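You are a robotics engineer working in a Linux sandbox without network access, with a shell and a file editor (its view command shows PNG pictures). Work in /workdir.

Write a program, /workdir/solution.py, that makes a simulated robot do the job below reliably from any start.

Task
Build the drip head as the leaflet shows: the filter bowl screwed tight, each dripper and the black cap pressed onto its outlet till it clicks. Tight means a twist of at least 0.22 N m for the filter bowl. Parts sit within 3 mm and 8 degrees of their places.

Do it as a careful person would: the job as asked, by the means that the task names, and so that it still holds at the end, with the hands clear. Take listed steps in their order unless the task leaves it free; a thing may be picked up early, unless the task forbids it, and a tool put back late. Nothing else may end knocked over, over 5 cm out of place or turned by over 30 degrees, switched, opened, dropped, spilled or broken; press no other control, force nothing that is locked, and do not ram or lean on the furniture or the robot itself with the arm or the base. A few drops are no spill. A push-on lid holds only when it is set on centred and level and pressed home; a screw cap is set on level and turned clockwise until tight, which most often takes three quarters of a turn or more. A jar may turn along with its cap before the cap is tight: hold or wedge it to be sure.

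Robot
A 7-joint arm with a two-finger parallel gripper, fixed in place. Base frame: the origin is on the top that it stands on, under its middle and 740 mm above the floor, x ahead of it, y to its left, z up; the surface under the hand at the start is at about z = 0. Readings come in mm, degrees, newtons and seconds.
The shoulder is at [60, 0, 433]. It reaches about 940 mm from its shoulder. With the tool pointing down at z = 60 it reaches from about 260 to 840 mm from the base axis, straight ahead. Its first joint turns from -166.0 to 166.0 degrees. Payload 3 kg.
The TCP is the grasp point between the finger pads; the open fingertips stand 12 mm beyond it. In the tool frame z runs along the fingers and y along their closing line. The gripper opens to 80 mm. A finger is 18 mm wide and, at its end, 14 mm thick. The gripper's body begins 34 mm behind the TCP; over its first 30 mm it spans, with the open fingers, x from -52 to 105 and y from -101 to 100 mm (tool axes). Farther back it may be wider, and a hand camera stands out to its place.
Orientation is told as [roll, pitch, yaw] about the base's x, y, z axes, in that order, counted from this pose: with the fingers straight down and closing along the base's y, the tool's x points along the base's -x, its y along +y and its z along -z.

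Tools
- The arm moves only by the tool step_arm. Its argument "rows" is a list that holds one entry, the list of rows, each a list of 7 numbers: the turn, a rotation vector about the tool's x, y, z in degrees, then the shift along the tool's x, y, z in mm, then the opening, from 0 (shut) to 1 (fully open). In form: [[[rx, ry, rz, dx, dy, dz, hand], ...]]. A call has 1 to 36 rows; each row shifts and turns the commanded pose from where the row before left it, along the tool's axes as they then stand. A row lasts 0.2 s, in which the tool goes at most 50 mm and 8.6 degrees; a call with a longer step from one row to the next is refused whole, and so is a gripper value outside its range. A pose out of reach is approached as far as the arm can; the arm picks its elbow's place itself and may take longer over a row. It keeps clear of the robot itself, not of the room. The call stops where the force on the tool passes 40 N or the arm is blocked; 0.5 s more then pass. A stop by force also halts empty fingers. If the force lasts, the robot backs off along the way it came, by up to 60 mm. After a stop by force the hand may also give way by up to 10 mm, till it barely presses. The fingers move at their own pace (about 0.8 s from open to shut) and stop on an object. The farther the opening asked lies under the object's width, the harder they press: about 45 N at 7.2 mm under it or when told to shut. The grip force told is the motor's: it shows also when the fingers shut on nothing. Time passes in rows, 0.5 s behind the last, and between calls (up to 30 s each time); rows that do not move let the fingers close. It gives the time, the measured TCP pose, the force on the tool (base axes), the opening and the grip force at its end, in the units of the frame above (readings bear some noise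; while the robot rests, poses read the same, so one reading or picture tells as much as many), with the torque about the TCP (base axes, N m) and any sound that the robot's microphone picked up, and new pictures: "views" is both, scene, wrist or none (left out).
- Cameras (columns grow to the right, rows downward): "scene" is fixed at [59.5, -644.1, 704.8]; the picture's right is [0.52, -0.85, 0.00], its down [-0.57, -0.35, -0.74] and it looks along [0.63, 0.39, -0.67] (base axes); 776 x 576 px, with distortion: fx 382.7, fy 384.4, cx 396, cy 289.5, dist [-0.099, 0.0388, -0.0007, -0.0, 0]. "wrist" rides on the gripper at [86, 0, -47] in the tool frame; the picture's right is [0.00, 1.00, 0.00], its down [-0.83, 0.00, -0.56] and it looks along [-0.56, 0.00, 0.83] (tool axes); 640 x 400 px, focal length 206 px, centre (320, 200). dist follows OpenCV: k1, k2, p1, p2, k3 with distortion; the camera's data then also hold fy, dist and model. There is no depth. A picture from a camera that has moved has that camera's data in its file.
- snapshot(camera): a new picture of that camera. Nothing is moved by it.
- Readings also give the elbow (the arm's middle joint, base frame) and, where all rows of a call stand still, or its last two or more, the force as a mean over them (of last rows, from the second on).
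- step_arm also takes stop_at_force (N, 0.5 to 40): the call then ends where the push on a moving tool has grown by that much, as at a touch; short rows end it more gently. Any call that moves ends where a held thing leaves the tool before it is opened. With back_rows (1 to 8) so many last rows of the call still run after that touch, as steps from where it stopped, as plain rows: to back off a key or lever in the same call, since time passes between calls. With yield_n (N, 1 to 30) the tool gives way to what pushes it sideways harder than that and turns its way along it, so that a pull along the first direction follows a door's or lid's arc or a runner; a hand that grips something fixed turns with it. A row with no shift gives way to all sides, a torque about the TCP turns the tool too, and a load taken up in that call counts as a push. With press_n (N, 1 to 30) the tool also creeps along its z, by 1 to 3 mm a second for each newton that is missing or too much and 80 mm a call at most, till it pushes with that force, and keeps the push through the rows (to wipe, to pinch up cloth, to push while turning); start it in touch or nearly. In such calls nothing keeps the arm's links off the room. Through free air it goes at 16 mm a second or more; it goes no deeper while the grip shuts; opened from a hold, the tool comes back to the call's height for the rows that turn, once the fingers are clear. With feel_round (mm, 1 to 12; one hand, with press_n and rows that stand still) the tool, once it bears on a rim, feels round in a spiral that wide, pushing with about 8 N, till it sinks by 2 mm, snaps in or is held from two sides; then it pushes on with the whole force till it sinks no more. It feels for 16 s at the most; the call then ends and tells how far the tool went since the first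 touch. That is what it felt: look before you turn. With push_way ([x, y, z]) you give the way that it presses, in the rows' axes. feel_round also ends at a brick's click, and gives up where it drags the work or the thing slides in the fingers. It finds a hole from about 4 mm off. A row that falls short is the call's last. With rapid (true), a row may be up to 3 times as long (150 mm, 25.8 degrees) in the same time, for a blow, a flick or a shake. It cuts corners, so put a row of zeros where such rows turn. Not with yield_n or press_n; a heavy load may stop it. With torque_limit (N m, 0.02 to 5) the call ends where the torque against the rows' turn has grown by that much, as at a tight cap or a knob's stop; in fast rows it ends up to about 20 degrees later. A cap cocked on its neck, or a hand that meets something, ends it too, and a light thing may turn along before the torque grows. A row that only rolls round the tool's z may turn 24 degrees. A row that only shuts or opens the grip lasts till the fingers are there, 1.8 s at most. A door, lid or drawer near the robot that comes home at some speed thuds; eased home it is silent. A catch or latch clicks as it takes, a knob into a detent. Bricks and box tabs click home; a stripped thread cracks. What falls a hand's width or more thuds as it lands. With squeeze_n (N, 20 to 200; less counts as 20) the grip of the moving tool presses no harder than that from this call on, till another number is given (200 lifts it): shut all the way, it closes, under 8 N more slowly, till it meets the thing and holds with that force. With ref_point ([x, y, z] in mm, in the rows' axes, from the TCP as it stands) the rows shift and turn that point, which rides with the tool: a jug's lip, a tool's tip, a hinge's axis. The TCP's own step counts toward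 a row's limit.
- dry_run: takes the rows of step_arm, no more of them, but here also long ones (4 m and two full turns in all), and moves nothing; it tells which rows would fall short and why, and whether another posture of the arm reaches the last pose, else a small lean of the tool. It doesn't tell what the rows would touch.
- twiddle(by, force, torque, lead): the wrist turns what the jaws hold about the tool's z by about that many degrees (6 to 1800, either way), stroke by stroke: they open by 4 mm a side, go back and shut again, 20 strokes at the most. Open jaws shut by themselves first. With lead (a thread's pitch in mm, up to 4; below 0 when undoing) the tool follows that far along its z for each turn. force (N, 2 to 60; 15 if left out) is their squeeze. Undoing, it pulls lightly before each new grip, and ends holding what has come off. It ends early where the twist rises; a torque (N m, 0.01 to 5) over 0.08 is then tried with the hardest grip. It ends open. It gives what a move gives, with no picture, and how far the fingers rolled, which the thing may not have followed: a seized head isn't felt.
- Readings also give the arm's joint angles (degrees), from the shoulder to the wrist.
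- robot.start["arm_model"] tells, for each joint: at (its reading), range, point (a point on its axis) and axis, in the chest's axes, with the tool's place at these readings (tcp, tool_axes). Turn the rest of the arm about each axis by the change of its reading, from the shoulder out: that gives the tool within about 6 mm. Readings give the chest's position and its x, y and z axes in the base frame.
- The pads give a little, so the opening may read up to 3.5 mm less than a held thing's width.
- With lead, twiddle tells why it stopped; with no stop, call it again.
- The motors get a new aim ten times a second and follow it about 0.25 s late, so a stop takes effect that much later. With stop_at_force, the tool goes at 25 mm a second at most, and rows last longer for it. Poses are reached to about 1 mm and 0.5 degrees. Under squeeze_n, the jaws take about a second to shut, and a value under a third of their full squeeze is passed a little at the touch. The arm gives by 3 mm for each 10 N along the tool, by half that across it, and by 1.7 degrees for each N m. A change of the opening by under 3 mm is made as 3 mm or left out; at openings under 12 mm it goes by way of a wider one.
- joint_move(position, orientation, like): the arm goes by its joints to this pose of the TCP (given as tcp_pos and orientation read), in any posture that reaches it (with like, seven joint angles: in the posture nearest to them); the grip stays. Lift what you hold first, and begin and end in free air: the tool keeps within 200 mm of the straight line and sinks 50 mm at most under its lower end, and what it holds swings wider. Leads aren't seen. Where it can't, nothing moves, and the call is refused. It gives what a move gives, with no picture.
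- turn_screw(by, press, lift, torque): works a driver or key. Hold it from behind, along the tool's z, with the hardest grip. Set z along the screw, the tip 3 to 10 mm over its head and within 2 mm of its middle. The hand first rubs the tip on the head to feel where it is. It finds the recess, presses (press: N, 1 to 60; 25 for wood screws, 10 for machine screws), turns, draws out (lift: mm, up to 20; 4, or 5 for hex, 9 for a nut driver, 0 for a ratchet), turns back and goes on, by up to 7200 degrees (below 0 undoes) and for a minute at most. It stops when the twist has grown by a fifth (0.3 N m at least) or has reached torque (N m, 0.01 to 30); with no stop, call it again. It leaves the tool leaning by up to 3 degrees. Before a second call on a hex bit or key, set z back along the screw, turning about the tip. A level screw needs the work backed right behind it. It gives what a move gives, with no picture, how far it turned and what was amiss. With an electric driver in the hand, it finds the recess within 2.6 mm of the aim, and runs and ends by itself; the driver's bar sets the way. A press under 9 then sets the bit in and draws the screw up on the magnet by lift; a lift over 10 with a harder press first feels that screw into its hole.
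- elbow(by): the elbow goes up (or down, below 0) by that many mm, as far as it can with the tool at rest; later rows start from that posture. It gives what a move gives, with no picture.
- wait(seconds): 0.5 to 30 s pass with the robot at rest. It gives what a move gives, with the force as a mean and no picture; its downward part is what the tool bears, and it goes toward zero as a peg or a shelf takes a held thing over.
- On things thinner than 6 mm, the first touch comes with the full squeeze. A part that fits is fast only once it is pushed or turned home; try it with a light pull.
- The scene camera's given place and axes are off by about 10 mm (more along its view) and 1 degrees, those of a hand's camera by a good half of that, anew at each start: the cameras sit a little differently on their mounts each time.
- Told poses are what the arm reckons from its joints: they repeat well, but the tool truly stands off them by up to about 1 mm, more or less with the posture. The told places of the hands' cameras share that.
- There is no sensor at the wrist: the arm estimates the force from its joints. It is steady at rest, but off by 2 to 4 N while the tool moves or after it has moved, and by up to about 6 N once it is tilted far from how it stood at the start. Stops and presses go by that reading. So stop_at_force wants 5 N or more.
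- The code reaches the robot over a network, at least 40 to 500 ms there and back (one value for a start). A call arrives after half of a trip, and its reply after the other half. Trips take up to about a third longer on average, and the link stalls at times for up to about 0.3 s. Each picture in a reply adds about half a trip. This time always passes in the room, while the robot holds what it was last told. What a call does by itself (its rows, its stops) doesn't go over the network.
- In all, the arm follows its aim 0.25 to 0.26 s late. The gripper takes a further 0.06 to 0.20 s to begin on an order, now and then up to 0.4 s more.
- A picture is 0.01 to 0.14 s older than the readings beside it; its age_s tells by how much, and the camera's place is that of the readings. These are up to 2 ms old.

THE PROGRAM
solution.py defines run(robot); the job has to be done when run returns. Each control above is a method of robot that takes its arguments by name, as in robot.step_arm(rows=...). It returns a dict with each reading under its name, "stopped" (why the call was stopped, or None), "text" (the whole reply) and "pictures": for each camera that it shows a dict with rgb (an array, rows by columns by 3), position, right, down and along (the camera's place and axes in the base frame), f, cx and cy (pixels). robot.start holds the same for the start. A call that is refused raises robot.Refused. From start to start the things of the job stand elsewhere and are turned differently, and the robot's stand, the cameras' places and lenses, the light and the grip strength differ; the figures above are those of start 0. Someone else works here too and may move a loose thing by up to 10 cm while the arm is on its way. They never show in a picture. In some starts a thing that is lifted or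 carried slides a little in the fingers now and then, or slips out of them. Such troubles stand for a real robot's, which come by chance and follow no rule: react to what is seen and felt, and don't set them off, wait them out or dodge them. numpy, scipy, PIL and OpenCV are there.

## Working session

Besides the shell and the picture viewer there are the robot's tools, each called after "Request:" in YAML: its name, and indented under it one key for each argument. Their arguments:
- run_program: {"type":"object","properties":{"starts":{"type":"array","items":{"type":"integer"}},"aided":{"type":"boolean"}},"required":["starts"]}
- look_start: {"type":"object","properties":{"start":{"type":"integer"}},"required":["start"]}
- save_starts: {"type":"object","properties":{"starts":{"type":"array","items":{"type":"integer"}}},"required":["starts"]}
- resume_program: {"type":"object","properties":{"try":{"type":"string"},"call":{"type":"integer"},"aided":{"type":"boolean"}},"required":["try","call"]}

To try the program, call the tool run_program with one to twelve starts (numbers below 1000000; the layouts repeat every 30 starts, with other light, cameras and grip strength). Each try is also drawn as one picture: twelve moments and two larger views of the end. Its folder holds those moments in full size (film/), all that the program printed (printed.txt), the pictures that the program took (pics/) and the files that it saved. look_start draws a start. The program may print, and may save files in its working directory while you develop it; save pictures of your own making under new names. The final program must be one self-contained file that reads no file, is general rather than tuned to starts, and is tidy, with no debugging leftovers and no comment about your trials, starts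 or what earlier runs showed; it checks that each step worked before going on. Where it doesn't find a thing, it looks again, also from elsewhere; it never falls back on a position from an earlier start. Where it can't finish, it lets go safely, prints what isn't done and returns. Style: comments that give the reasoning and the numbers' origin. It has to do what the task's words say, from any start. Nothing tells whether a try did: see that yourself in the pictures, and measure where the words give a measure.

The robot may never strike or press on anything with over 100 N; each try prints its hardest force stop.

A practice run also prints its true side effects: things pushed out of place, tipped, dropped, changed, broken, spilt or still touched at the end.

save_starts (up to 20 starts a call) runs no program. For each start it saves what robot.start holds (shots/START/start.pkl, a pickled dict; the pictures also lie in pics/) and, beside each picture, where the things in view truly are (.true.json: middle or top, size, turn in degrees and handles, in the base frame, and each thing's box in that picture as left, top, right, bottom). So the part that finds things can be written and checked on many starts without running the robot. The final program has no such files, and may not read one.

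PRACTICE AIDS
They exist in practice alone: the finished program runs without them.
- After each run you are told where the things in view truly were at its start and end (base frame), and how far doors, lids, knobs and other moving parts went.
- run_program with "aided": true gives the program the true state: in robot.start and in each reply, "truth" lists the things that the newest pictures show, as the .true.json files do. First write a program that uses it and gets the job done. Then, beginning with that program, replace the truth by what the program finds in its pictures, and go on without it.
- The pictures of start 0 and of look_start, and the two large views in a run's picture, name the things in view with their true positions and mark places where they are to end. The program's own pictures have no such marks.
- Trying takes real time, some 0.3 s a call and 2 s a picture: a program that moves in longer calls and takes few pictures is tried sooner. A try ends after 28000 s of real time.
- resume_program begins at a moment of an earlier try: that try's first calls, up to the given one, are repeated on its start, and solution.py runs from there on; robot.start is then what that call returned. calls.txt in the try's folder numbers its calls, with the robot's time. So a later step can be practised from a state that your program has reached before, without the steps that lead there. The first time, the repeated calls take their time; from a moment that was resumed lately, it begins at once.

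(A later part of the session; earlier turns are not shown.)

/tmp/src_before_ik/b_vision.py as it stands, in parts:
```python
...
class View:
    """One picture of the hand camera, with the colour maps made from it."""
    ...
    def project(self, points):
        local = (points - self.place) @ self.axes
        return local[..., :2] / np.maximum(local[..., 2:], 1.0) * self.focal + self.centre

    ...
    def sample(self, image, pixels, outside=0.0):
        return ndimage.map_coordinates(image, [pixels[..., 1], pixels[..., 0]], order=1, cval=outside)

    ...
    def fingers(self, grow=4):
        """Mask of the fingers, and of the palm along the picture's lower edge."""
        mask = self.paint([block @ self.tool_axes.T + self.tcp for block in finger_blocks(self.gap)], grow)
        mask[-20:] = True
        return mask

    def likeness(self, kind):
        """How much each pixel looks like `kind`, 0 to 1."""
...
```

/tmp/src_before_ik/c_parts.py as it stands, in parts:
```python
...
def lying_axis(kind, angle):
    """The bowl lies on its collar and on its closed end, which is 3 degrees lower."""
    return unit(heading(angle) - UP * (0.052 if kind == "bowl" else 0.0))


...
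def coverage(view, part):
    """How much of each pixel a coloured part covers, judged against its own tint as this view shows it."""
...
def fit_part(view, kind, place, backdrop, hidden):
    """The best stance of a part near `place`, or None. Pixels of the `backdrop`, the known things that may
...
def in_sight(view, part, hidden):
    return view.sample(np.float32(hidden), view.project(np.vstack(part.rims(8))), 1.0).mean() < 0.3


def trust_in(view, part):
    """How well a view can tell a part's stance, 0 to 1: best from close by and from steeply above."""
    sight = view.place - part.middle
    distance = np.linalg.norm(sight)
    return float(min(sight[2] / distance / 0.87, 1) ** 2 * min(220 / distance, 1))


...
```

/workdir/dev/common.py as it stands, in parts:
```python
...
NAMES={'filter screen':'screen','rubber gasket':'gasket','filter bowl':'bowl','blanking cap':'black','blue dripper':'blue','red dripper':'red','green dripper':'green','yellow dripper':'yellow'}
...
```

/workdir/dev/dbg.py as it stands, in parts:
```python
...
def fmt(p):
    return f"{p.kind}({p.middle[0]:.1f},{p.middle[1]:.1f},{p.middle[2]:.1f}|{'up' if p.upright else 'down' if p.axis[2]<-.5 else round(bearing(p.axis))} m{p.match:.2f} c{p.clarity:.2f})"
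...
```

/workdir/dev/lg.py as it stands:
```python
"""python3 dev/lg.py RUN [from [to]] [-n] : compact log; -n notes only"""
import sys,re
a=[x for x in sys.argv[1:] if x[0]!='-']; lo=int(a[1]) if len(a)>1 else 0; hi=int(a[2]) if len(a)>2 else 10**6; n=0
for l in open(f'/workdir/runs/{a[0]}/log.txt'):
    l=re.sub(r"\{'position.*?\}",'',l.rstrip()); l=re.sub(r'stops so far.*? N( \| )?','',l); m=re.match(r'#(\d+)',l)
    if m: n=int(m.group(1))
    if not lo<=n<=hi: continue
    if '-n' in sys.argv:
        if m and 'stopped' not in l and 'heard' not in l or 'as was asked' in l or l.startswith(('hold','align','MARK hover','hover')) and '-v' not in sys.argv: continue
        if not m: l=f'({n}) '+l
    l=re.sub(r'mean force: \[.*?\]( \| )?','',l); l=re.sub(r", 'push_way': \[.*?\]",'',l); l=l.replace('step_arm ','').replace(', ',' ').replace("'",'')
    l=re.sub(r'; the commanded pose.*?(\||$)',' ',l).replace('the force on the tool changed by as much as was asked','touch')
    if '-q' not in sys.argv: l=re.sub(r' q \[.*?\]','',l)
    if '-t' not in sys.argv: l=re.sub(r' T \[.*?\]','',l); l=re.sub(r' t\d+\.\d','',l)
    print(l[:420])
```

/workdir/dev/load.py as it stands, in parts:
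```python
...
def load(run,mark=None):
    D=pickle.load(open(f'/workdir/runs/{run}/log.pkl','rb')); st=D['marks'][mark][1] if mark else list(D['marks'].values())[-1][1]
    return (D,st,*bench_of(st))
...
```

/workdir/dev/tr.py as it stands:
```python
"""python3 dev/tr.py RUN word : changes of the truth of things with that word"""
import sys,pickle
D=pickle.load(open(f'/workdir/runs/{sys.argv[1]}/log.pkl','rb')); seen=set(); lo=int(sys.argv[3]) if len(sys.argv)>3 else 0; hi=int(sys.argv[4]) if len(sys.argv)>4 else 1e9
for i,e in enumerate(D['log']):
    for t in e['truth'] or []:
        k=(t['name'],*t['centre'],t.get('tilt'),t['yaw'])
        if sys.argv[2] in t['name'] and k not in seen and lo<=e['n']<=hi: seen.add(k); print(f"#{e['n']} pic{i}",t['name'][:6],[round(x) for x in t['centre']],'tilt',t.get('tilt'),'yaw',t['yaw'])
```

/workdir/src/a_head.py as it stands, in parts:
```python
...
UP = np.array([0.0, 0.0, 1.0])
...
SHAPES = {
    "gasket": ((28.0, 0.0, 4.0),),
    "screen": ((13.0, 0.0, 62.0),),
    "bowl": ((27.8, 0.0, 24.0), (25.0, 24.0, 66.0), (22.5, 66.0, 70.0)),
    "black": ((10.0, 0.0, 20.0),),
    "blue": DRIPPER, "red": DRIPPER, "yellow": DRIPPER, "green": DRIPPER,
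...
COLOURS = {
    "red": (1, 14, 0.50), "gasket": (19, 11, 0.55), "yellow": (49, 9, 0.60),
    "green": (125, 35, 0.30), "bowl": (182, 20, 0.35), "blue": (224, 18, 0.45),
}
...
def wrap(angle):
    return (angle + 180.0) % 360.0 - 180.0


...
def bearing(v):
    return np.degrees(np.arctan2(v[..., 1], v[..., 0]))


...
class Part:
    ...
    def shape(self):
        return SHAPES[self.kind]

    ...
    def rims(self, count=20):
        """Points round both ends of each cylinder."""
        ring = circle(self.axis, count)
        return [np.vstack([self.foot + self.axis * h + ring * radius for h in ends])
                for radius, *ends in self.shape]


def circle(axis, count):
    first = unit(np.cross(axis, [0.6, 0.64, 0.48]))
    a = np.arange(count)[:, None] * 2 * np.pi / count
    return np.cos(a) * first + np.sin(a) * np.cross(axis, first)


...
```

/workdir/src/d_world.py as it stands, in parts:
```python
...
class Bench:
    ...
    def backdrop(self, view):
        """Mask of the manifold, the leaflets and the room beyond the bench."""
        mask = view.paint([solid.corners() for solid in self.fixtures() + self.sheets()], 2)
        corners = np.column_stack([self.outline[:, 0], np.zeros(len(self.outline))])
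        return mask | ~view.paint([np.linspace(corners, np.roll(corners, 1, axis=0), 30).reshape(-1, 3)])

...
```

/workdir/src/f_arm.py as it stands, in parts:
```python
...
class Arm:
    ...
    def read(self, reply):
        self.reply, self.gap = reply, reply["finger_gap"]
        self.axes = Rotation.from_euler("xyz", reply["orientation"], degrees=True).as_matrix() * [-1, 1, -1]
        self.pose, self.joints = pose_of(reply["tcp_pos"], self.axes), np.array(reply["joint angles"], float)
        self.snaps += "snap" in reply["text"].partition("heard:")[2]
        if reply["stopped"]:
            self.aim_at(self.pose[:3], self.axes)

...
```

View /workdir/dev/a.png

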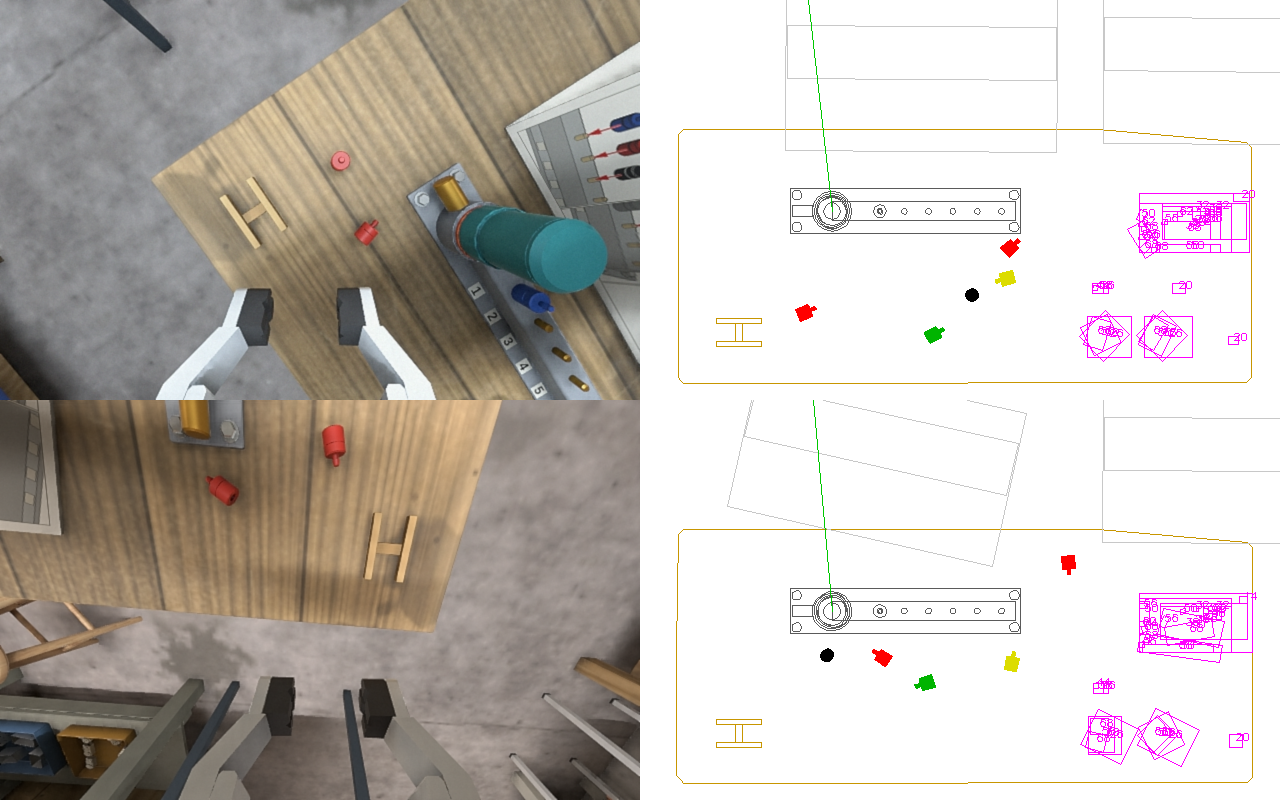

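```bash
cd /workdir && python3 dev/lg.py 042_start6 240 276 | cut -c1-170 | tail -22; python3 dev/tr.py 042_start6 "red d" 200 450; cat dev/t21.py; cat src/c_parts.py
```

```text
#256 3  [783.2 65.1 48.8] [-0.1 -33.9 -63.8] F [0.2 2.8 0.0] gap 34.0 0.0 
#257 8 {stop_at_force: 10.0} [783.4 64.4 16.4] [-0.1 -33.9 -63.9] F [0.1 3.4 0.4] gap 34.0 0.0
#258 1 {squeeze_n: 45.0} [783.4 64.3 16.6] [-0.1 -33.9 -63.9] F [0.2 3.2 0.8] gap 18.9 29.8 
#259 2  [783.4 64.8 37.4] [-0.1 -33.9 -63.8] F [0.4 3.0 -0.4] gap 18.9 30.0
#260 joint_move   [782.8 65.3 38.7] [-0.1 -33.9 -63.8] F [0.5 2.9 -0.2] gap 18.9 29.8
#261 joint_move   [782.4 65.5 38.3] [0.0 0.0 -64.0] F [-0.6 0.2 0.7] gap 18.9 30.0
#262 joint_move   [782.6 65.5 38.2] [0.0 -0.1 -99.7] F [0.1 1.1 -0.5] gap 18.9 30.3
#263 joint_move   [745.2 9.4 38.5] [-8.7 23.8 -100.2] F [-2.3 -1.4 -0.2] gap 18.9 30.1
#264 joint_move   [707.4 -47.0 38.6] [0.1 50.2 -100.0] F [-1.9 0.0 -0.4] gap 18.9 30.3
#265 3  [707.1 -46.0 26.3] [0.0 50.0 -100.1] F [-2.2 -0.9 -0.6] gap 18.9 30.1 
#266 6 {stop_at_force: 7.0} [707.6 -46.1 18.2] [0.0 50.1 -100.0] F [-1.6 -0.8 0.2] gap 18.9 29.8
#267 1  [707.6 -46.1 18.1] [0.0 50.1 -100.1] F [-1.8 -0.8 0.2] gap 29.9 0.1 
#268 4  [707.6 -46.8 68.8] [0.0 50.0 -100.0] F [-2.9 -0.2 0.8] gap 29.9 0.0
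#269 joint_move   [708.8 -91.6 96.9] [-0.1 30.2 -90.0] F [-1.7 -0.8 0.1] gap 29.9 0.0
#270 snap 40
#271 joint_move   [687.3 117.5 136.8] [-3.3 28.8 -91.6] F [-0.3 -0.8 -0.2] gap 29.9 0.1
#272 joint_move   [666.6 324.7 176.4] [-0.1 29.7 -90.0] F [-1.4 -0.8 0.0] gap 29.9 0.0
#273 joint_move   [667.0 324.4 97.1] [-0.1 29.9 -90.1] F [-1.2 -0.4 -0.3] gap 29.9 0.1
#274 snap 41
PLAN red(666.9,374.7,10.0|137 m0.89 c1.00) [665.5 376.1 21.8 331.9 20.0] 40.0 [707.2 -42.3 21.9 50.0 20.0] 114 shift
#275 1  [666.7 324.3 96.9] [-0.1 29.8 -90.1] F [-1.1 -0.4 -0.4] gap 39.8 0.1 
#276 joint_move   [665.3 375.9 67.1] [0.0 19.9 -27.9] F [-0.4 -0.4 -0.2] gap 39.8 0.0
#202 pic33 red dr [663, 378, 10] tilt 90 yaw -44.0
#202 pic33 red dr [783, 64, 10] tilt 90 yaw -64.0
#270 pic40 red dr [709, -41, 15] tilt 0 yaw -101.0
#305 pic43 red dr [721, 43, 10] tilt 90 yaw -71.0
#305 pic43 red dr [711, -40, 15] tilt 0 yaw -99.0
#335 pic51 red dr [775, 98, 10] tilt 90 yaw 0.0
#370 pic59 red dr [674, -36, 10] tilt 89 yaw -71.0
#370 pic59 red dr [737, -62, 15] tilt 0 yaw -98.0
#393 pic64 red dr [704, -66, 10] tilt 89 yaw 168.0
#393 pic64 red dr [751, -67, 15] tilt 0 yaw -103.0
#412 pic67 red dr [709, -42, 15] tilt 0 yaw 65.0
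#443 pic76 red dr [619, 206, 73] tilt 0 yaw 66.0
#445 pic77 red dr [618, 206, 66] tilt 1 yaw 66.0
exec(open('/workdir/dev/load.py').read())
for r in ('035_start0','035_start9'):
    D,st,b,lens=load(r,'step7'); n=D['marks']['step7'][0]
    print([fmt(p) for p in b.loose])
    for e in D['log']:
        if n<e['n']<n+20:
            v=View(e['pic'],e['gap'],lens); b.observe(v); b.carve([v]); print(e['n'],[fmt(p) for p in b.loose],[(b.manifold.to_local(c.middle).round(),c.half.round()) for c in b.clutter if b.manifold.to_local(c.middle)[0]<350])
            p=[p for p in b.loose if p.kind=='red']
            if p:
                try: mv=plan_move(b,pose_of(v.tcp,v.tool_axes),p[0],b.manifold.to_base([OUTLETS[4],0,DECK]),0); print(mv)
                except Trouble as t: print(t)


def resting(kind, place, axis, floor=0.0):
    """The part with its middle over `place` and its lowest point on `floor`."""
    part = Part(kind, np.zeros(3), np.asarray(axis, float))
    lowest = min(h * axis[2] - radius * np.hypot(*axis[:2]) for radius, *ends in part.shape for h in ends)
    part.foot = np.array([*(place[:2] - part.middle[:2]), floor - lowest])
    return part


def lying_axis(kind, angle):
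    """The bowl lies on its collar and on its closed end, which is 3 degrees lower."""
    return unit(heading(angle) - UP * (0.052 if kind == "bowl" else 0.0))


def stances(kind, place, step):
    """The ways in which a part can rest at a place."""
    if kind == "gasket":
        return [resting(kind, place, UP, REST_TOP), resting(kind, place, UP)]
    turns = np.arange(0.0, 180.0 if len(SHAPES[kind]) == 1 else 360.0, step)
    axes = [UP, -UP] if kind == "bowl" else [UP]
    return [resting(kind, place, axis) for axis in axes + [lying_axis(kind, angle) for angle in turns]]


def silhouette(view, part, border):
    """The part's mask in a patch of the picture, a rim round it, and the patch's top left pixel."""
    outlines = [view.project(points) for points in part.rims()]
    corner = np.floor(np.vstack(outlines).min(axis=0)).astype(int) - border
    size = np.minimum(np.ceil(np.vstack(outlines).max(axis=0)).astype(int) + border - corner, 500)
    fine = np.zeros(size[::-1] * 3, np.uint8)

    def fill(outline, value):
        cv2.fillConvexPoly(fine, cv2.convexHull(np.int32((outline - corner) * 3 + 1.5)), value)

    for outline in outlines:
        fill(outline, 255)
    if part.kind == "gasket":
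        fill(view.project(part.middle + circle(part.axis, 24) * (GASKET_BORE - 0.5)), 0)
    mask = cv2.resize(fine, tuple(size), interpolation=cv2.INTER_AREA).astype(np.float32) / 255
    disc = cv2.getStructuringElement(cv2.MORPH_ELLIPSE, (2 * border - 1,) * 2)
    return mask, cv2.dilate(mask, disc) - mask, corner


def patch(image, corner, size, outside=0.0):
    return cv2.warpAffine(image, np.float32([[1, 0, -corner[0]], [0, 1, -corner[1]]]), tuple(size[::-1]),
                          flags=cv2.INTER_NEAREST, borderValue=outside)


def pixels_per_mm(view, point):
    return view.focal / max((point - view.place) @ view.axes[:, 2], 30.0)


def agreement(view, part, like, known):
    """Overlap over union of the silhouette and the likeness where that is `known`, and the share known."""
    mask, rim, corner = silhouette(view, part, int(3 + 5 * pixels_per_mm(view, part.middle)))
    like, known = patch(like, corner, mask.shape), patch(known, corner, mask.shape)
    overlap = (np.minimum(mask, like) * known).sum()
    union = (np.maximum(mask, like * (mask + rim)) * known).sum()
    return overlap / (union + 1e-6), (mask * known).sum() / (mask.sum() + 1e-6)


def outline_error(view, part, cover, known):
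    """How far the outline seen lies off the part's, in mm. Unlike the overlap, this weighs a dripper's thin
    nozzle heavily. Blur shifts the whole outline by up to a pixel, which does not count."""
    scale = pixels_per_mm(view, part.middle)
    mask, rim, corner = silhouette(view, part, int(2 + 10 * scale))
    cover, counted = patch(cover, corner, mask.shape), patch(known, corner, mask.shape) * (mask + rim)
    mask, cover, counted = (cv2.resize(image, None, fx=3, fy=3) for image in (mask, cover, counted))
    outside, inside = (cv2.distanceTransform(np.uint8(side), cv2.DIST_L2, 3) / 3 for side in (mask < 0.5, mask >= 0.5))
    off = outside - np.minimum(inside, 1 + 2 * scale) - np.array([-1.0, -0.5, 0.0, 0.5])[:, None, None]
    error = ((cover - (off < 0)) * off * counted).sum(axis=(1, 2)).min() / 9 / scale ** 3
    return np.sqrt(error / (part.grip_length + 2 * part.shape[0][0]))


def coverage(view, part):
    """How much of each pixel a coloured part covers, judged against its own tint as this view shows it."""
    tint = contrast(view, part) / (view.light + 6)
    mask, _, corner = silhouette(view, part, 2)
    weight = mask * patch(view.likeness(part.kind), corner, mask.shape) + 1e-6
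    own = max(np.average(patch(tint, corner, mask.shape), weights=weight), 0.01)
    others = np.max([view.likeness(kind) for kind in COLOURS if kind != part.kind], axis=0)
    return ramp(tint / own, 0.45, 0.3) * (1 - cv2.dilate(cv2.erode(others, None), None, iterations=2))


def slide(view, part, evidence, radius):
    """Slides the part over the bench, up to `radius`, to where its silhouette gathers most evidence."""
    scale = pixels_per_mm(view, part.middle)
    mask, _, corner = silhouette(view, part, 2)
    reach = int(radius * scale) + 2
    gain = cv2.matchTemplate(patch(evidence, corner - reach, np.add(mask.shape, 2 * reach)), mask, cv2.TM_CCORR)
    near_best = gain >= gain.max() - 0.02 * abs(gain.max())
    row, column = np.unravel_index(np.argmax(gain), gain.shape)
    labels = ndimage.label(near_best)[0]
    shift = np.array(ndimage.center_of_mass(labels == labels[row, column]))[::-1] - reach
    place = view.at_height(view.project(part.middle) + shift, part.middle[2])
    return part if place is None else Part(part.kind, part.foot + place - part.middle, part.axis)


def contrast(view, part):
    """A map that is linear in the colours, high on the part and zero on wood in any shade."""
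    if part.kind == "black":
        return -view.light - view.warmth
    if part.kind == "screen":
        return -view.warmth
    mask, _, corner = silhouette(view, part, 2)
    weight = mask * patch(view.likeness(part.kind), corner, mask.shape)
    colour = (patch(view.rgb, corner, mask.shape) * weight[..., None]).sum(axis=(0, 1))
    wood = unit(np.array(WOOD))
    return view.rgb @ np.float32(unit(colour - wood * (colour @ wood)))


def part_edges(view, part):
    """The part's edges as the camera sees them, each with the map that shows it."""
    image = contrast(view, part)
    outlines = [cylinder_outline(part.foot, part.axis, cylinder, view.place, 36 if cylinder[0] > 5 else 12)
                for cylinder in part.shape]
    hulls = [cv2.convexHull(np.float32(view.project(points))) for points in part.rims()]
    for index, edges in enumerate(outlines):
        outer = [all(cv2.pointPolygonTest(hull, tuple(pixel), True) < -1 for hull in hulls[:index] + hulls[index + 1:])
                 for pixel in view.project(edges[:, :3])]
        yield edges[outer], image
    if part.kind == "gasket":       # of its bore the near side shows the upper rim, the far side the lower
        rims = [edge_ring(part.foot + part.axis * h, part.axis, GASKET_BORE, 36) * np.repeat([1, 1, -1], 3)
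                for h in (0.0, part.grip_length)]
        facing = ((view.place - rims[0][:, :3]) * rims[0][:, 6:]).sum(axis=1) > 0
        yield np.where(facing[:, None], *rims), image
    if part.kind == "screen" and part.upright:
        yield edge_ring(part.foot + part.axis * part.grip_length, part.axis, SCREEN_BORE, 36), -view.light


def refine(view, part, moved, spread, hidden, reaches=(3, 2, 1.5)):
    """Fits the part's edges; `moved(part, values)` displaces it, by about `spread` at most.
    Returns the part and the share of its edge points that agree."""
    values = np.zeros(len(spread))
    for reach in reaches:
        now = moved(part, values)
        matches = [(edges, *find_edges(view, image, edges, reach, 6, hidden)) for edges, image in part_edges(view, now)]
        points, found, normals, pixels = (np.concatenate(column) for column in zip(*matches))

        def misfit(trial):
            then = moved(part, trial)
            turn = Rotation.from_rotvec(np.cross(now.axis, then.axis))
            placed = turn.apply(points[:, :3] - now.foot) + then.foot
            return ((view.project(placed) - pixels) * normals).sum(axis=1)[found]

        values, errors = settle(values, misfit, 0 * values, spread, 0.4 * reach)
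    return moved(part, values), (abs(errors) < 1.2).sum() / len(found)


def shifted_on_bench(part, values):
    axis = Rotation.from_rotvec(UP * values[2], degrees=True).apply(part.axis)
    return Part(part.kind, part.middle + [*values[:2], 0] - axis * part.grip_length / 2, axis)


def fit_part(view, kind, place, backdrop, hidden):
    """The best stance of a part near `place`, or None. Pixels of the `backdrop`, the known things that may
    be before or behind the part, count only if they have the part's own colour."""
    like = view.likeness(kind)
    known = np.float32(~hidden & (~backdrop | (like > 0.5) & (kind in COLOURS)))
    evidence = (2 * like - 1) * known
    trials = [slide(view, part, evidence, 8 + part.grip_length / 3) for part in stances(kind, place, 15.0)]
    cover = coverage(view, trials[0]) if len(SHAPES[kind]) > 1 else None

    def fault(part):
        if cover is not None:
            return outline_error(view, part, cover, known)
        return -agreement(view, part, like, known)[0] + 0.1 * (not part.upright)    # these lie only after a mishap

    trials = [refine(view, slide(view, part, evidence, 3), shifted_on_bench, [3, 3, 10], known < 0.5)[0]
              for part in sorted(trials, key=fault)[:3]]
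    best = min(trials, key=fault)
    best.match, share = agreement(view, best, like, known)
    best.clarity = trust_in(view, best)
    return best if share > 0.55 else None


def seeds(view, kind, hidden):
    """Places on the bench where a patch of the kind's colour and of about its size is seen."""
    sample = stances(kind, np.zeros(3), 360.0)[0]
    _, _, stats, centres = cv2.connectedComponentsWithStats(np.uint8((view.likeness(kind) > 0.5) & ~hidden))
    area = 700.0 if kind == "gasket" else 2 * sample.shape[0][0] * sample.grip_length
    for (*_, pixels), centre in zip(stats[1:], centres[1:]):
        place = view.at_height(centre, sample.middle[2]) if pixels > 15 else None
        if place is not None and 0.2 < pixels / pixels_per_mm(view, place) ** 2 / area < 5:
            yield place


def in_sight(view, part, hidden):
    return view.sample(np.float32(hidden), view.project(np.vstack(part.rims(8))), 1.0).mean() < 0.3


def trust_in(view, part):
    """How well a view can tell a part's stance, 0 to 1: best from close by and from steeply above."""
    sight = view.place - part.middle
    distance = np.linalg.norm(sight)
    return float(min(sight[2] / distance / 0.87, 1) ** 2 * min(220 / distance, 1))


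def trust(part):
    return part.match * part.clarity
```

```bash
cd /workdir && cat > dev/t27.py <<'E'
"""close views of upright drippers: how well do they match"""
exec(open('/workdir/dev/load.py').read())
ims=[]
for r,i,kind,place in (('042_start6',40,'red',(709,-41,10)),('042_start6',67,'red',(709,-41,10)),('042_start6',59,'red',(674,-36,10))):
    D,st,b,lens=load(r,'step4'); e=D['log'][i]; v=View(e['pic'],e['gap'],lens); place=np.array(place,float)
    hidden=v.fingers(); p=fit_part(v,kind,place,b.backdrop(v)|hidden,hidden); print(p and fmt(p))
    c=np.int32(v.project(place)); sl=np.s_[c[1]-35:c[1]+35,c[0]-35:c[0]+35]
    row=[np.ascontiguousarray(e['pic']['rgb'][...,::-1])[sl]]+[cv2.cvtColor(np.uint8(255*x[sl]),cv2.COLOR_GRAY2BGR) for x in (v.likeness(kind),coverage(v,p))]
    ims.append(cv2.resize(np.hstack(row),None,fx=4,fy=4,interpolation=cv2.INTER_NEAREST))
cv2.imwrite('/workdir/dev/a.png',np.vstack(ims))
E
OMP_NUM_THREADS=1 python3 dev/t27.py; sed -n 1,110p src/b_vision.py
```

```text
red(709.4,-41.1,10.0|up m0.46 c1.00)
red(709.4,-41.7,10.0|up m0.13 c0.95)
red(678.1,-35.0,10.0|-161 m0.77 c0.93)


# ------------------------------------------------------------------------------------------------ vision

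def ramp(value, middle, width):
    return np.clip((value - middle) / width + 0.5, 0, 1)


class Lens:
    """What is learnt about the hand camera: the error of its mount and its colour cast."""

    def __init__(self):
        self.mount = np.zeros(6)    # turn (degrees) and shift, in the camera's axes
        self.gains = np.ones(3)


class View:
    """One picture of the hand camera, with the colour maps made from it."""

    def __init__(self, picture, gap, lens):
        told = np.column_stack([picture["right"], picture["down"], picture["along"]])
        self.told_axes = Rotation.from_matrix(told).as_matrix()
        self.told_place = np.array(picture["position"], float)
        self.tool_axes = self.told_axes @ CAMERA_AXES.T
        self.tcp = self.told_place - self.tool_axes @ CAMERA_PLACE
        self.focal = picture["f"]
        self.centre = np.array([picture["cx"], picture["cy"]]) - 0.5
        self.raw, self.gap, self.lens = picture["rgb"], gap, lens
        self.size = self.raw.shape[:2]
        self.develop()

    def develop(self):
        """Applies what is known about the lens by now."""
        self.set_mount(self.lens.mount)
        self.rgb = cv2.GaussianBlur(self.raw.astype(np.float32), (0, 0), 0.7) * np.float32(self.lens.gains)
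        self.hue, _, self.value = cv2.split(cv2.cvtColor(self.rgb, cv2.COLOR_RGB2HSV))
        self.chroma = self.value - self.rgb.min(axis=2)
        self.saturation = self.chroma / (self.value + 6)    # the 6 keeps grain in the dark from counting
        self.light = self.rgb.mean(axis=2)
        self.warmth = self.rgb[..., 0] - self.rgb[..., 2]
        self.maps = {}

    def set_mount(self, mount):
        self.axes = self.told_axes @ Rotation.from_rotvec(mount[:3], degrees=True).as_matrix()
        self.place = self.told_place + self.told_axes @ mount[3:]

    def project(self, points):
        local = (points - self.place) @ self.axes
        return local[..., :2] / np.maximum(local[..., 2:], 1.0) * self.focal + self.centre

    def at_height(self, pixel, z):
        """Where a pixel's ray meets the level z; None if it looks over the horizon."""
        ray = self.axes @ np.append((np.asarray(pixel) - self.centre) / self.focal, 1.0)
        return self.place + ray * (z - self.place[2]) / ray[2] if ray[2] < -0.1 else None

    def sample(self, image, pixels, outside=0.0):
        return ndimage.map_coordinates(image, [pixels[..., 1], pixels[..., 0]], order=1, cval=outside)

    def paint(self, solids, grow=0):
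        """Mask of convex solids, each given by its corners."""
        mask = np.zeros(self.size, np.uint8)
        for corners in solids:
            ahead = (corners - self.place) @ self.axes[:, 2] > 5
            if ahead.sum() > 2:
                hull = cv2.convexHull(np.int32(np.round(self.project(corners[ahead]) * 8)))
                cv2.fillConvexPoly(mask, hull, 1, shift=3)
        return cv2.dilate(mask, np.ones((2 * grow + 1,) * 2, np.uint8)) > 0

    def fingers(self, grow=4):
        """Mask of the fingers, and of the palm along the picture's lower edge."""
        mask = self.paint([block @ self.tool_axes.T + self.tcp for block in finger_blocks(self.gap)], grow)
        mask[-20:] = True
        return mask

    def likeness(self, kind):
        """How much each pixel looks like `kind`, 0 to 1."""
        if kind not in self.maps:
            if kind in COLOURS:
                hue, width, least = COLOURS[kind]
                like = ramp(-abs(wrap(self.hue - hue)), -width, 6) * ramp(self.saturation, least, 0.16)
            elif kind == "wood":
                like = (ramp(-abs(self.hue - 36), -16, 6) * ramp(self.saturation, 0.15, 0.08)
                        * ramp(-self.saturation, -0.58, 0.08))
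            elif kind == "paper":
                like = ramp(-self.saturation, -0.13, 0.08) * ramp(self.light, 75, 60)
            else:
                # The sides of cap and screen mirror the wood's colour, but are darker or paler than it.
                wood = self.likeness("wood") + 1e-3
                shade, tint = (image * cv2.blur(wood, (131, 131)) / (cv2.blur(wood * image, (131, 131)) + 1e-6)
                               for image in (self.light, self.warmth / (self.value + 15)))
                if kind == "black":
                    like = np.maximum(ramp(-tint, -0.5, 0.2) * ramp(-shade, -0.95, 0.2), ramp(-shade, -0.45, 0.14))
                else:
                    like = np.maximum(ramp(-tint, -0.7, 0.2), ramp(-shade, -0.62, 0.16))
                like *= ramp(-tint, -1.1, 0.2) * ramp(self.warmth / (self.value + 15), -0.24, 0.08)
            self.maps[kind] = like.astype(np.float32)
        return self.maps[kind]


def edge_line(start, end, count, outward):
    """An edge is rows of [point, tangent, a direction that leads out of the thing]."""
    start, end = np.array(start, float), np.array(end, float)
    points = np.linspace(start, end, count + 2)[1:-1]
    return np.hstack([points, np.tile([*unit(end - start), *outward], (count, 1))])


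def edge_ring(centre, axis, radius, count):
    ring = circle(axis, count)
    return np.hstack([centre + ring * radius, np.cross(axis, ring), ring])
```

View /workdir/dev/a.png

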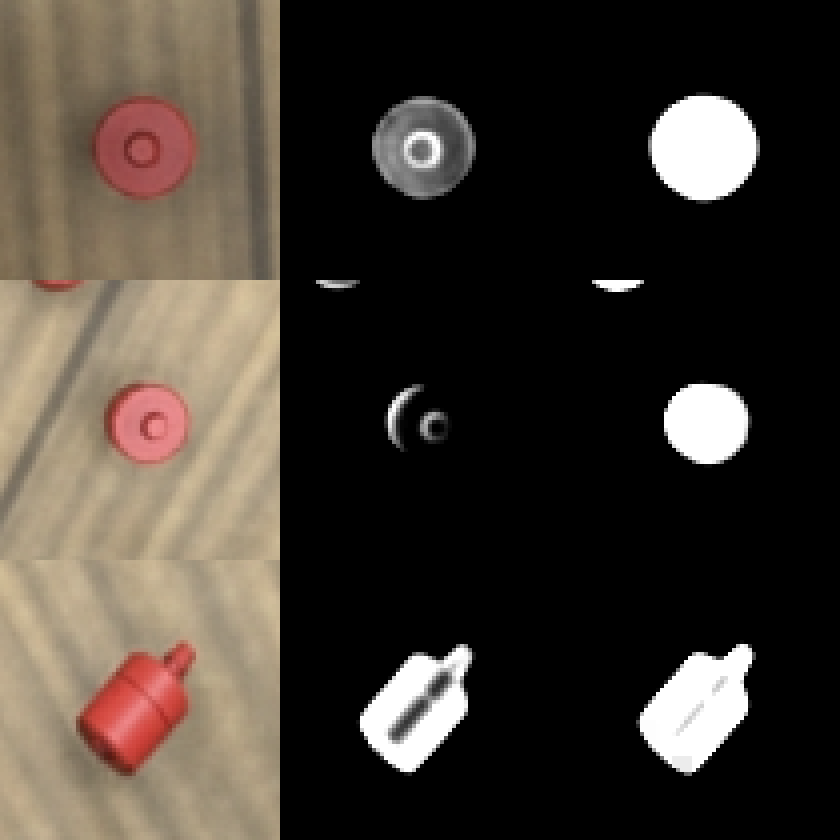

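```bash
cd /workdir && cat dev/common.py | head -40; ls runs | sed 's/_.*//' | uniq -c | tail -12; du -sh runs; df -h . | tail -1; cat > dev/t28.py <<'E'
"""collect crops of loose parts with the truth: kind, upright, view"""
exec(open('/workdir/dev/load.py').read())
def true_part(t):
    kind=NAMES[t['name']]; c=np.array(t['centre'],float)
    if t['tilt']<3: axis=UP
    elif 85<t['tilt']<96: axis=lying_axis(kind,t['yaw']-90.)
    else: return None
    L=SHAPES[kind][-1][2]
    return Part(kind,c-axis*L/2,axis)
out=[]
for f in sorted(glob.glob('/workdir/runs/04[0-9]_*/log.pkl')):
    r=f.split('/')[3]
    try: D,st,b,lens=load(r,'step0')
    except Exception as e: continue
    for i,e in enumerate(D['log']):
        v=None
        for t in e['truth'] or []:
            if t['name'] in NAMES and NAMES[t['name']] in COLOURS and t['tilt']<3:
                p=true_part(t)
                if p.foot[2]>12 : continue
                v=v or View(e['pic'],e['gap'],lens)
                if trust_in(v,p)<0.6 or not in_sight(v,p,v.fingers()): continue
                top=v.project(p.foot+UP*p.grip_length+circle(UP,12)*p.shape[0][0]*(.9 if p.kind=='gasket' else .65)); ring=v.project(p.foot*[1,1,0]+circle(UP,24)*(p.shape[0][0]+30))
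                g=lambda im,px: float(np.median(v.sample(im,px)))
                out.append((r,i,p.kind,g(wrap(v.hue-100),top)+100,g(v.saturation,top),g(v.value,top),g(v.hue,ring),g(v.saturation,ring),g(v.value,ring)))
pickle.dump(out,open('/workdir/dev/tops.pkl','wb'))
for k in COLOURS:
    a=np.array([o[3:] for o in out if o[2]==k]); print(k,len(a)); print(np.percentile(a,[0,3,50,97,100],axis=0).round(2))
E
OMP_NUM_THREADS=1 python3 dev/t28.py
```

```text
import pickle,time,sys,glob,os
exec(''.join(open(f).read() for f in sorted(glob.glob('/workdir/src/*.py'))))
NAMES={'filter screen':'screen','rubber gasket':'gasket','filter bowl':'bowl','blanking cap':'black','blue dripper':'blue','red dripper':'red','green dripper':'green','yellow dripper':'yellow'}
def true_part(t):
    k=NAMES[t['name']]; c=np.array(t['centre'],float)
    if t['tilt']<10: ax=UP
    else: ax=lying_axis(k,t['yaw']+(0. if k=='bowl' else 180.))
    return Part(k,c-ax*SHAPES[k][-1][2]/2,ax)
def tile(v,p,size=300,like=True):
    px=v.project(np.vstack(p.rims())); c=(px.min(0)+px.max(0))/2; h=np.ptp(px,axis=0).max()*0.75+4; s=size/2/h
    M=np.float32([[s,0,size/2-s*c[0]],[0,s,size/2-s*c[1]]])
    a=cv2.warpAffine(np.ascontiguousarray(v.raw[...,::-1]),M,(size,size),flags=cv2.INTER_CUBIC)
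    for e,_ in part_edges(v,p):
        for q in v.project(e[:,:3]): cv2.circle(a,tuple(np.int32((q-c)*s+size/2+.5)),1,(255,0,255),-1)
    if not like: return a
    b=cv2.cvtColor(np.uint8(cv2.warpAffine(v.likeness(p.kind),M,(size,size))*255),cv2.COLOR_GRAY2BGR)
    return np.hstack([a,cv2.resize(b,(size//2,size))])
def sheet(ims,cols,out='/workdir/dev/a.png'):
    ims=list(ims)
    while len(ims)%cols: ims.append(np.zeros_like(ims[0]))
    cv2.imwrite(out,np.vstack([np.hstack(ims[i:i+cols]) for i in range(0,len(ims),cols)]))
      1 031
      6 032
      3 033
      1 034
     12 035
      1 036
      1 037
      6 038
      1 039
     12 040
      1 041
     12 042
3.9G	runs
/dev/vda        252G  5.4G   76G   7% /
red 242
[[-3.5800e+00  3.5000e-01  6.6970e+01  3.1410e+01  2.4000e-01  7.5970e+01]
 [-2.6000e+00  4.0000e-01  9.1530e+01  3.2700e+01  2.4000e-01  9.0640e+01]
 [ 1.0000e-01  4.9000e-01  2.0163e+02  3.4360e+01  2.6000e-01  1.6564e+02]
 [ 4.2200e+00  7.0000e-01  2.4696e+02  3.5750e+01  3.2000e-01  2.1464e+02]
 [ 6.5800e+00  7.4000e-01  2.5473e+02  3.6220e+01  3.5000e-01  2.2301e+02]]
gasket 85
[[1.7160e+01 5.4000e-01 9.8310e+01 3.1460e+01 2.4000e-01 8.9430e+01]
 [1.7410e+01 5.6000e-01 1.2970e+02 3.2010e+01 2.5000e-01 9.3910e+01]
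 [1.8620e+01 6.6000e-01 2.0691e+02 3.4060e+01 2.8000e-01 1.4208e+02]
 [2.2550e+01 7.0000e-01 2.5171e+02 3.5620e+01 3.1000e-01 1.9938e+02]
 [2.7670e+01 7.0000e-01 2.6275e+02 3.6000e+01 3.2000e-01 2.4034e+02]]
yellow 44
[[4.3730e+01 4.0000e-01 7.6780e+01 3.2670e+01 2.4000e-01 8.1110e+01]
 [4.4400e+01 4.1000e-01 8.7570e+01 3.3250e+01 2.4000e-01 8.4050e+01]
 [4.7180e+01 6.3000e-01 1.8755e+02 3.4430e+01 2.9000e-01 1.3920e+02]
 [6.3250e+01 7.7000e-01 2.4810e+02 3.6190e+01 3.3000e-01 1.9550e+02]
 [6.5890e+01 7.8000e-01 2.5328e+02 3.6890e+01 3.4000e-01 2.0395e+02]]
green 16
[[122.09   0.34  47.01  32.57   0.25  85.73]
 [122.21   0.34  47.94  32.78   0.25  89.97]
 [130.21   0.41 111.52  34.81   0.3  120.13]
 [137.63   0.53 195.95  36.05   0.33 181.17]
 [137.68   0.53 198.47  36.39   0.34 181.33]]
bowl 26
[[1.4526e+02 2.1000e-01 6.0390e+01 3.2820e+01 2.5000e-01 1.0117e+02]
 [1.7108e+02 3.5000e-01 6.7380e+01 3.3150e+01 2.5000e-01 1.0267e+02]
 [1.8833e+02 4.5000e-01 1.4068e+02 3.5020e+01 2.7000e-01 1.4503e+02]
 [1.9182e+02 5.8000e-01 2.3047e+02 3.6760e+01 3.0000e-01 1.9239e+02]
 [1.9230e+02 5.9000e-01 2.3567e+02 3.7030e+01 3.1000e-01 1.9574e+02]]
blue 29
[[2.2178e+02 4.8000e-01 7.9810e+01 3.2290e+01 2.4000e-01 7.5370e+01]
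 [2.2211e+02 4.8000e-01 9.0340e+01 3.3080e+01 2.5000e-01 8.6530e+01]
 [2.2321e+02 6.2000e-01 1.7003e+02 3.4660e+01 2.9000e-01 1.3934e+02]
 [2.2458e+02 6.7000e-01 2.3586e+02 3.5950e+01 3.3000e-01 1.8127e+02]
 [2.2553e+02 6.7000e-01 2.4529e+02 3.6100e+01 3.5000e-01 1.9578e+02]]
```

```bash
cd /workdir && python3 -c "
import pickle
o=pickle.load(open('dev/tops.pkl','rb'))
print(sorted((round(x[4],2),round(x[3]),round(x[5])) for x in o if x[2]=='yellow')[:26])
print(sorted((round(x[4],2),round(x[3]),round(x[5])) for x in o if x[2]=='gasket')[:12])
"; grep -n "COLOURS\|likeness" src/b_vision.py; sed -n '/^def read_leaflet/,$p' src/b_vision.py
```

```text
[(0.4, 63, 248), (0.41, 63, 248), (0.41, 66, 253), (0.45, 51, 237), (0.46, 50, 236), (0.47, 51, 220), (0.49, 49, 244), (0.49, 50, 233), (0.5, 47, 220), (0.5, 48, 245), (0.5, 48, 246), (0.52, 47, 188), (0.52, 47, 197), (0.53, 47, 187), (0.53, 47, 202), (0.53, 47, 222), (0.53, 48, 207), (0.55, 46, 182), (0.6, 47, 177), (0.6, 49, 219), (0.61, 46, 192), (0.63, 47, 176), (0.63, 48, 235), (0.64, 45, 118), (0.66, 45, 120), (0.67, 47, 197)]
[(0.54, 21, 224), (0.54, 21, 243), (0.56, 28, 263), (0.57, 21, 224), (0.57, 21, 225), (0.57, 21, 239), (0.57, 22, 253), (0.58, 21, 235), (0.59, 22, 251), (0.59, 23, 242), (0.6, 21, 222), (0.6, 21, 256)]
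75:    def likeness(self, kind):
78:            if kind in COLOURS:
79:                hue, width, least = COLOURS[kind]
88:                wood = self.likeness("wood") + 1e-3
236:    wood = view.likeness("wood")
279:            paper = np.where(view.fingers(), np.nan, view.likeness("paper") * view.light)
300:        matches = [(view, *find_edges(view, view.likeness("paper") * view.light, moved_edges(edges, Frame(*values)),
337:        tinted = min(("red", "yellow", "green", "blue"), key=lambda kind: abs(wrap(hue - COLOURS[kind][0])))
def read_leaflet(view, leaflet):
    """The kinds for the outlets 1 to 6, or None. Panels 5 and 6, the left half of the lower row, each show
    three parts over their outlets, from left to right; a part is drawn about 12 mm wide there."""
    across, up = np.meshgrid(np.arange(-200.0, 0.0, 0.5), np.arange(56.0, 100.0, 0.5))
    pixels = view.project(sheet_points(leaflet, across, up))
    if view.sample(view.fingers().astype(np.float32), pixels, 1.0).max() > 0.5:
        return None
    red, green, blue = (view.sample(view.rgb[..., c], pixels) for c in range(3))
    darkest = np.minimum(np.minimum(red, green), blue)
    ink = darkest < 0.5 * np.percentile(darkest, 80, axis=0)
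    ink = ndimage.binary_opening(ndimage.binary_closing(ink, iterations=2), np.ones((11, 11)))
    labels, count = ndimage.label(ink)
    order = []
    for label in sorted(range(1, count + 1), key=lambda i: across[labels == i].mean()):
        colour = np.float32([np.median(channel[labels == label]) for channel in (red, green, blue)])
        hue, saturation, _ = cv2.cvtColor(colour[None, None], cv2.COLOR_RGB2HSV)[0, 0]
        tinted = min(("red", "yellow", "green", "blue"), key=lambda kind: abs(wrap(hue - COLOURS[kind][0])))
        order.append(tinted if saturation > 0.3 else "black")
    return order if len(order) == len(OUTLETS) else None
```

```bash
cd /workdir && cat > dev/t29.py <<'E'
"""fit_part on close logged views vs truth"""
exec(open('/workdir/dev/load.py').read())
out=[]; half=int(sys.argv[1])
for f in sorted(glob.glob('/workdir/runs/04[0-9]_*/log.pkl'))[half::2]:
    r=f.split('/')[3]
    try: D,st,b,lens=load(r,'step0')
    except Exception as e: continue
    for i,e in enumerate(D['log']):
        v=None
        for t in e['truth'] or []:
            if t['name'] in NAMES and (t['tilt']<3 or 86<t['tilt']<95):
                p=true_part(t)
                if p.foot[2]>(12 if t['tilt']<3 else p.shape[0][0]+2) or (t['tilt']<3 and p.kind!='gasket' and p.foot[2]>1): continue
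                v=v or View(e['pic'],e['gap'],lens); hidden=v.fingers()
                if trust_in(v,p)<0.9 or v.sample(np.float32(hidden), v.project(np.vstack(p.rims(8))), 1.0).mean()>0.02: continue
                q=fit_part(v,p.kind,p.middle+[3,-3,0],b.backdrop(v)|hidden,hidden)
                if q is None: out.append((r,i,p.kind,p.upright,0,99,99)); continue
                out.append((r,i,p.kind,p.upright,q.match,np.linalg.norm(q.middle-p.middle),np.degrees(np.arccos(np.clip(q.axis@p.axis,-1,1))),wrap(bearing(q.axis)-t['yaw'])))
pickle.dump(out,open(f'/workdir/dev/fit{half}.pkl','wb'))
E
cat > dev/t29.sh <<'E'
export OMP_NUM_THREADS=1; python3 /workdir/dev/t29.py 0 & python3 /workdir/dev/t29.py 1; wait
python3 - <<'P'
import pickle,numpy as np
o=sum((pickle.load(open(f'/workdir/dev/fit{h}.pkl','rb')) for h in (0,1)),[])
for k in sorted({x[2:4] for x in o}):
    a=np.array([x[4:7] for x in o if x[2:4]==k]); print(k[0],bool(k[1]),len(a),'match',np.percentile(a[:,0],[0,3,10,50]).round(2),'pos',np.percentile(a[:,1],[50,97,100]).round(1),'ang',np.percentile(a[:,2],[0,50,97,100]).round())
P
E
time bash dev/t29.sh
```

```text
black True 122 match [0.52 0.68 0.76 0.84] pos [0.6 1.6 1.8] ang [0. 0. 0. 0.]
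blue False 69 match [0.67 0.71 0.74 0.83] pos [0.9 7.7 8. ] ang [ 0.  1. 91. 91.]
blue True 27 match [0.59 0.6  0.62 0.76] pos [0.9 2.  2.4] ang [0. 0. 0. 0.]
bowl False 57 match [0.86 0.86 0.89 0.93] pos [0.7 2.6 3.7] ang [  0.   1. 137. 138.]
bowl True 13 match [0.76 0.8  0.87 0.9 ] pos [0.5 1.8 1.9] ang [0. 0. 0. 0.]
gasket True 34 match [0.69 0.77 0.78 0.85] pos [ 0.6 10.3 10.5] ang [0. 0. 0. 0.]
green False 138 match [0.   0.83 0.87 0.91] pos [ 1.   6.7 99. ] ang [  0.   1.  91. 178.]
green True 8 match [0.69 0.71 0.74 0.8 ] pos [0.7 1.3 1.3] ang [0. 0. 0. 0.]
red False 192 match [0.64 0.7  0.76 0.84] pos [0.9 6.8 7.6] ang [ 0.  1. 91. 91.]
red True 124 match [0.05 0.07 0.13 0.34] pos [0.9 4.  8.8] ang [ 0.  0. 90. 90.]
screen True 48 match [0.   0.   0.51 0.88] pos [ 0.6 99.  99. ] ang [ 0.  0. 99. 99.]
yellow False 152 match [0.34 0.4  0.49 0.73] pos [1.1 6.8 7.1] ang [  0.   1.  91. 140.]
yellow True 28 match [0.   0.   0.01 0.09] pos [0.9 3.  3.5] ang [ 0.  0. 90. 90.]
real	1m4.976s
user	2m1.067s
sys	0m1.839s
```

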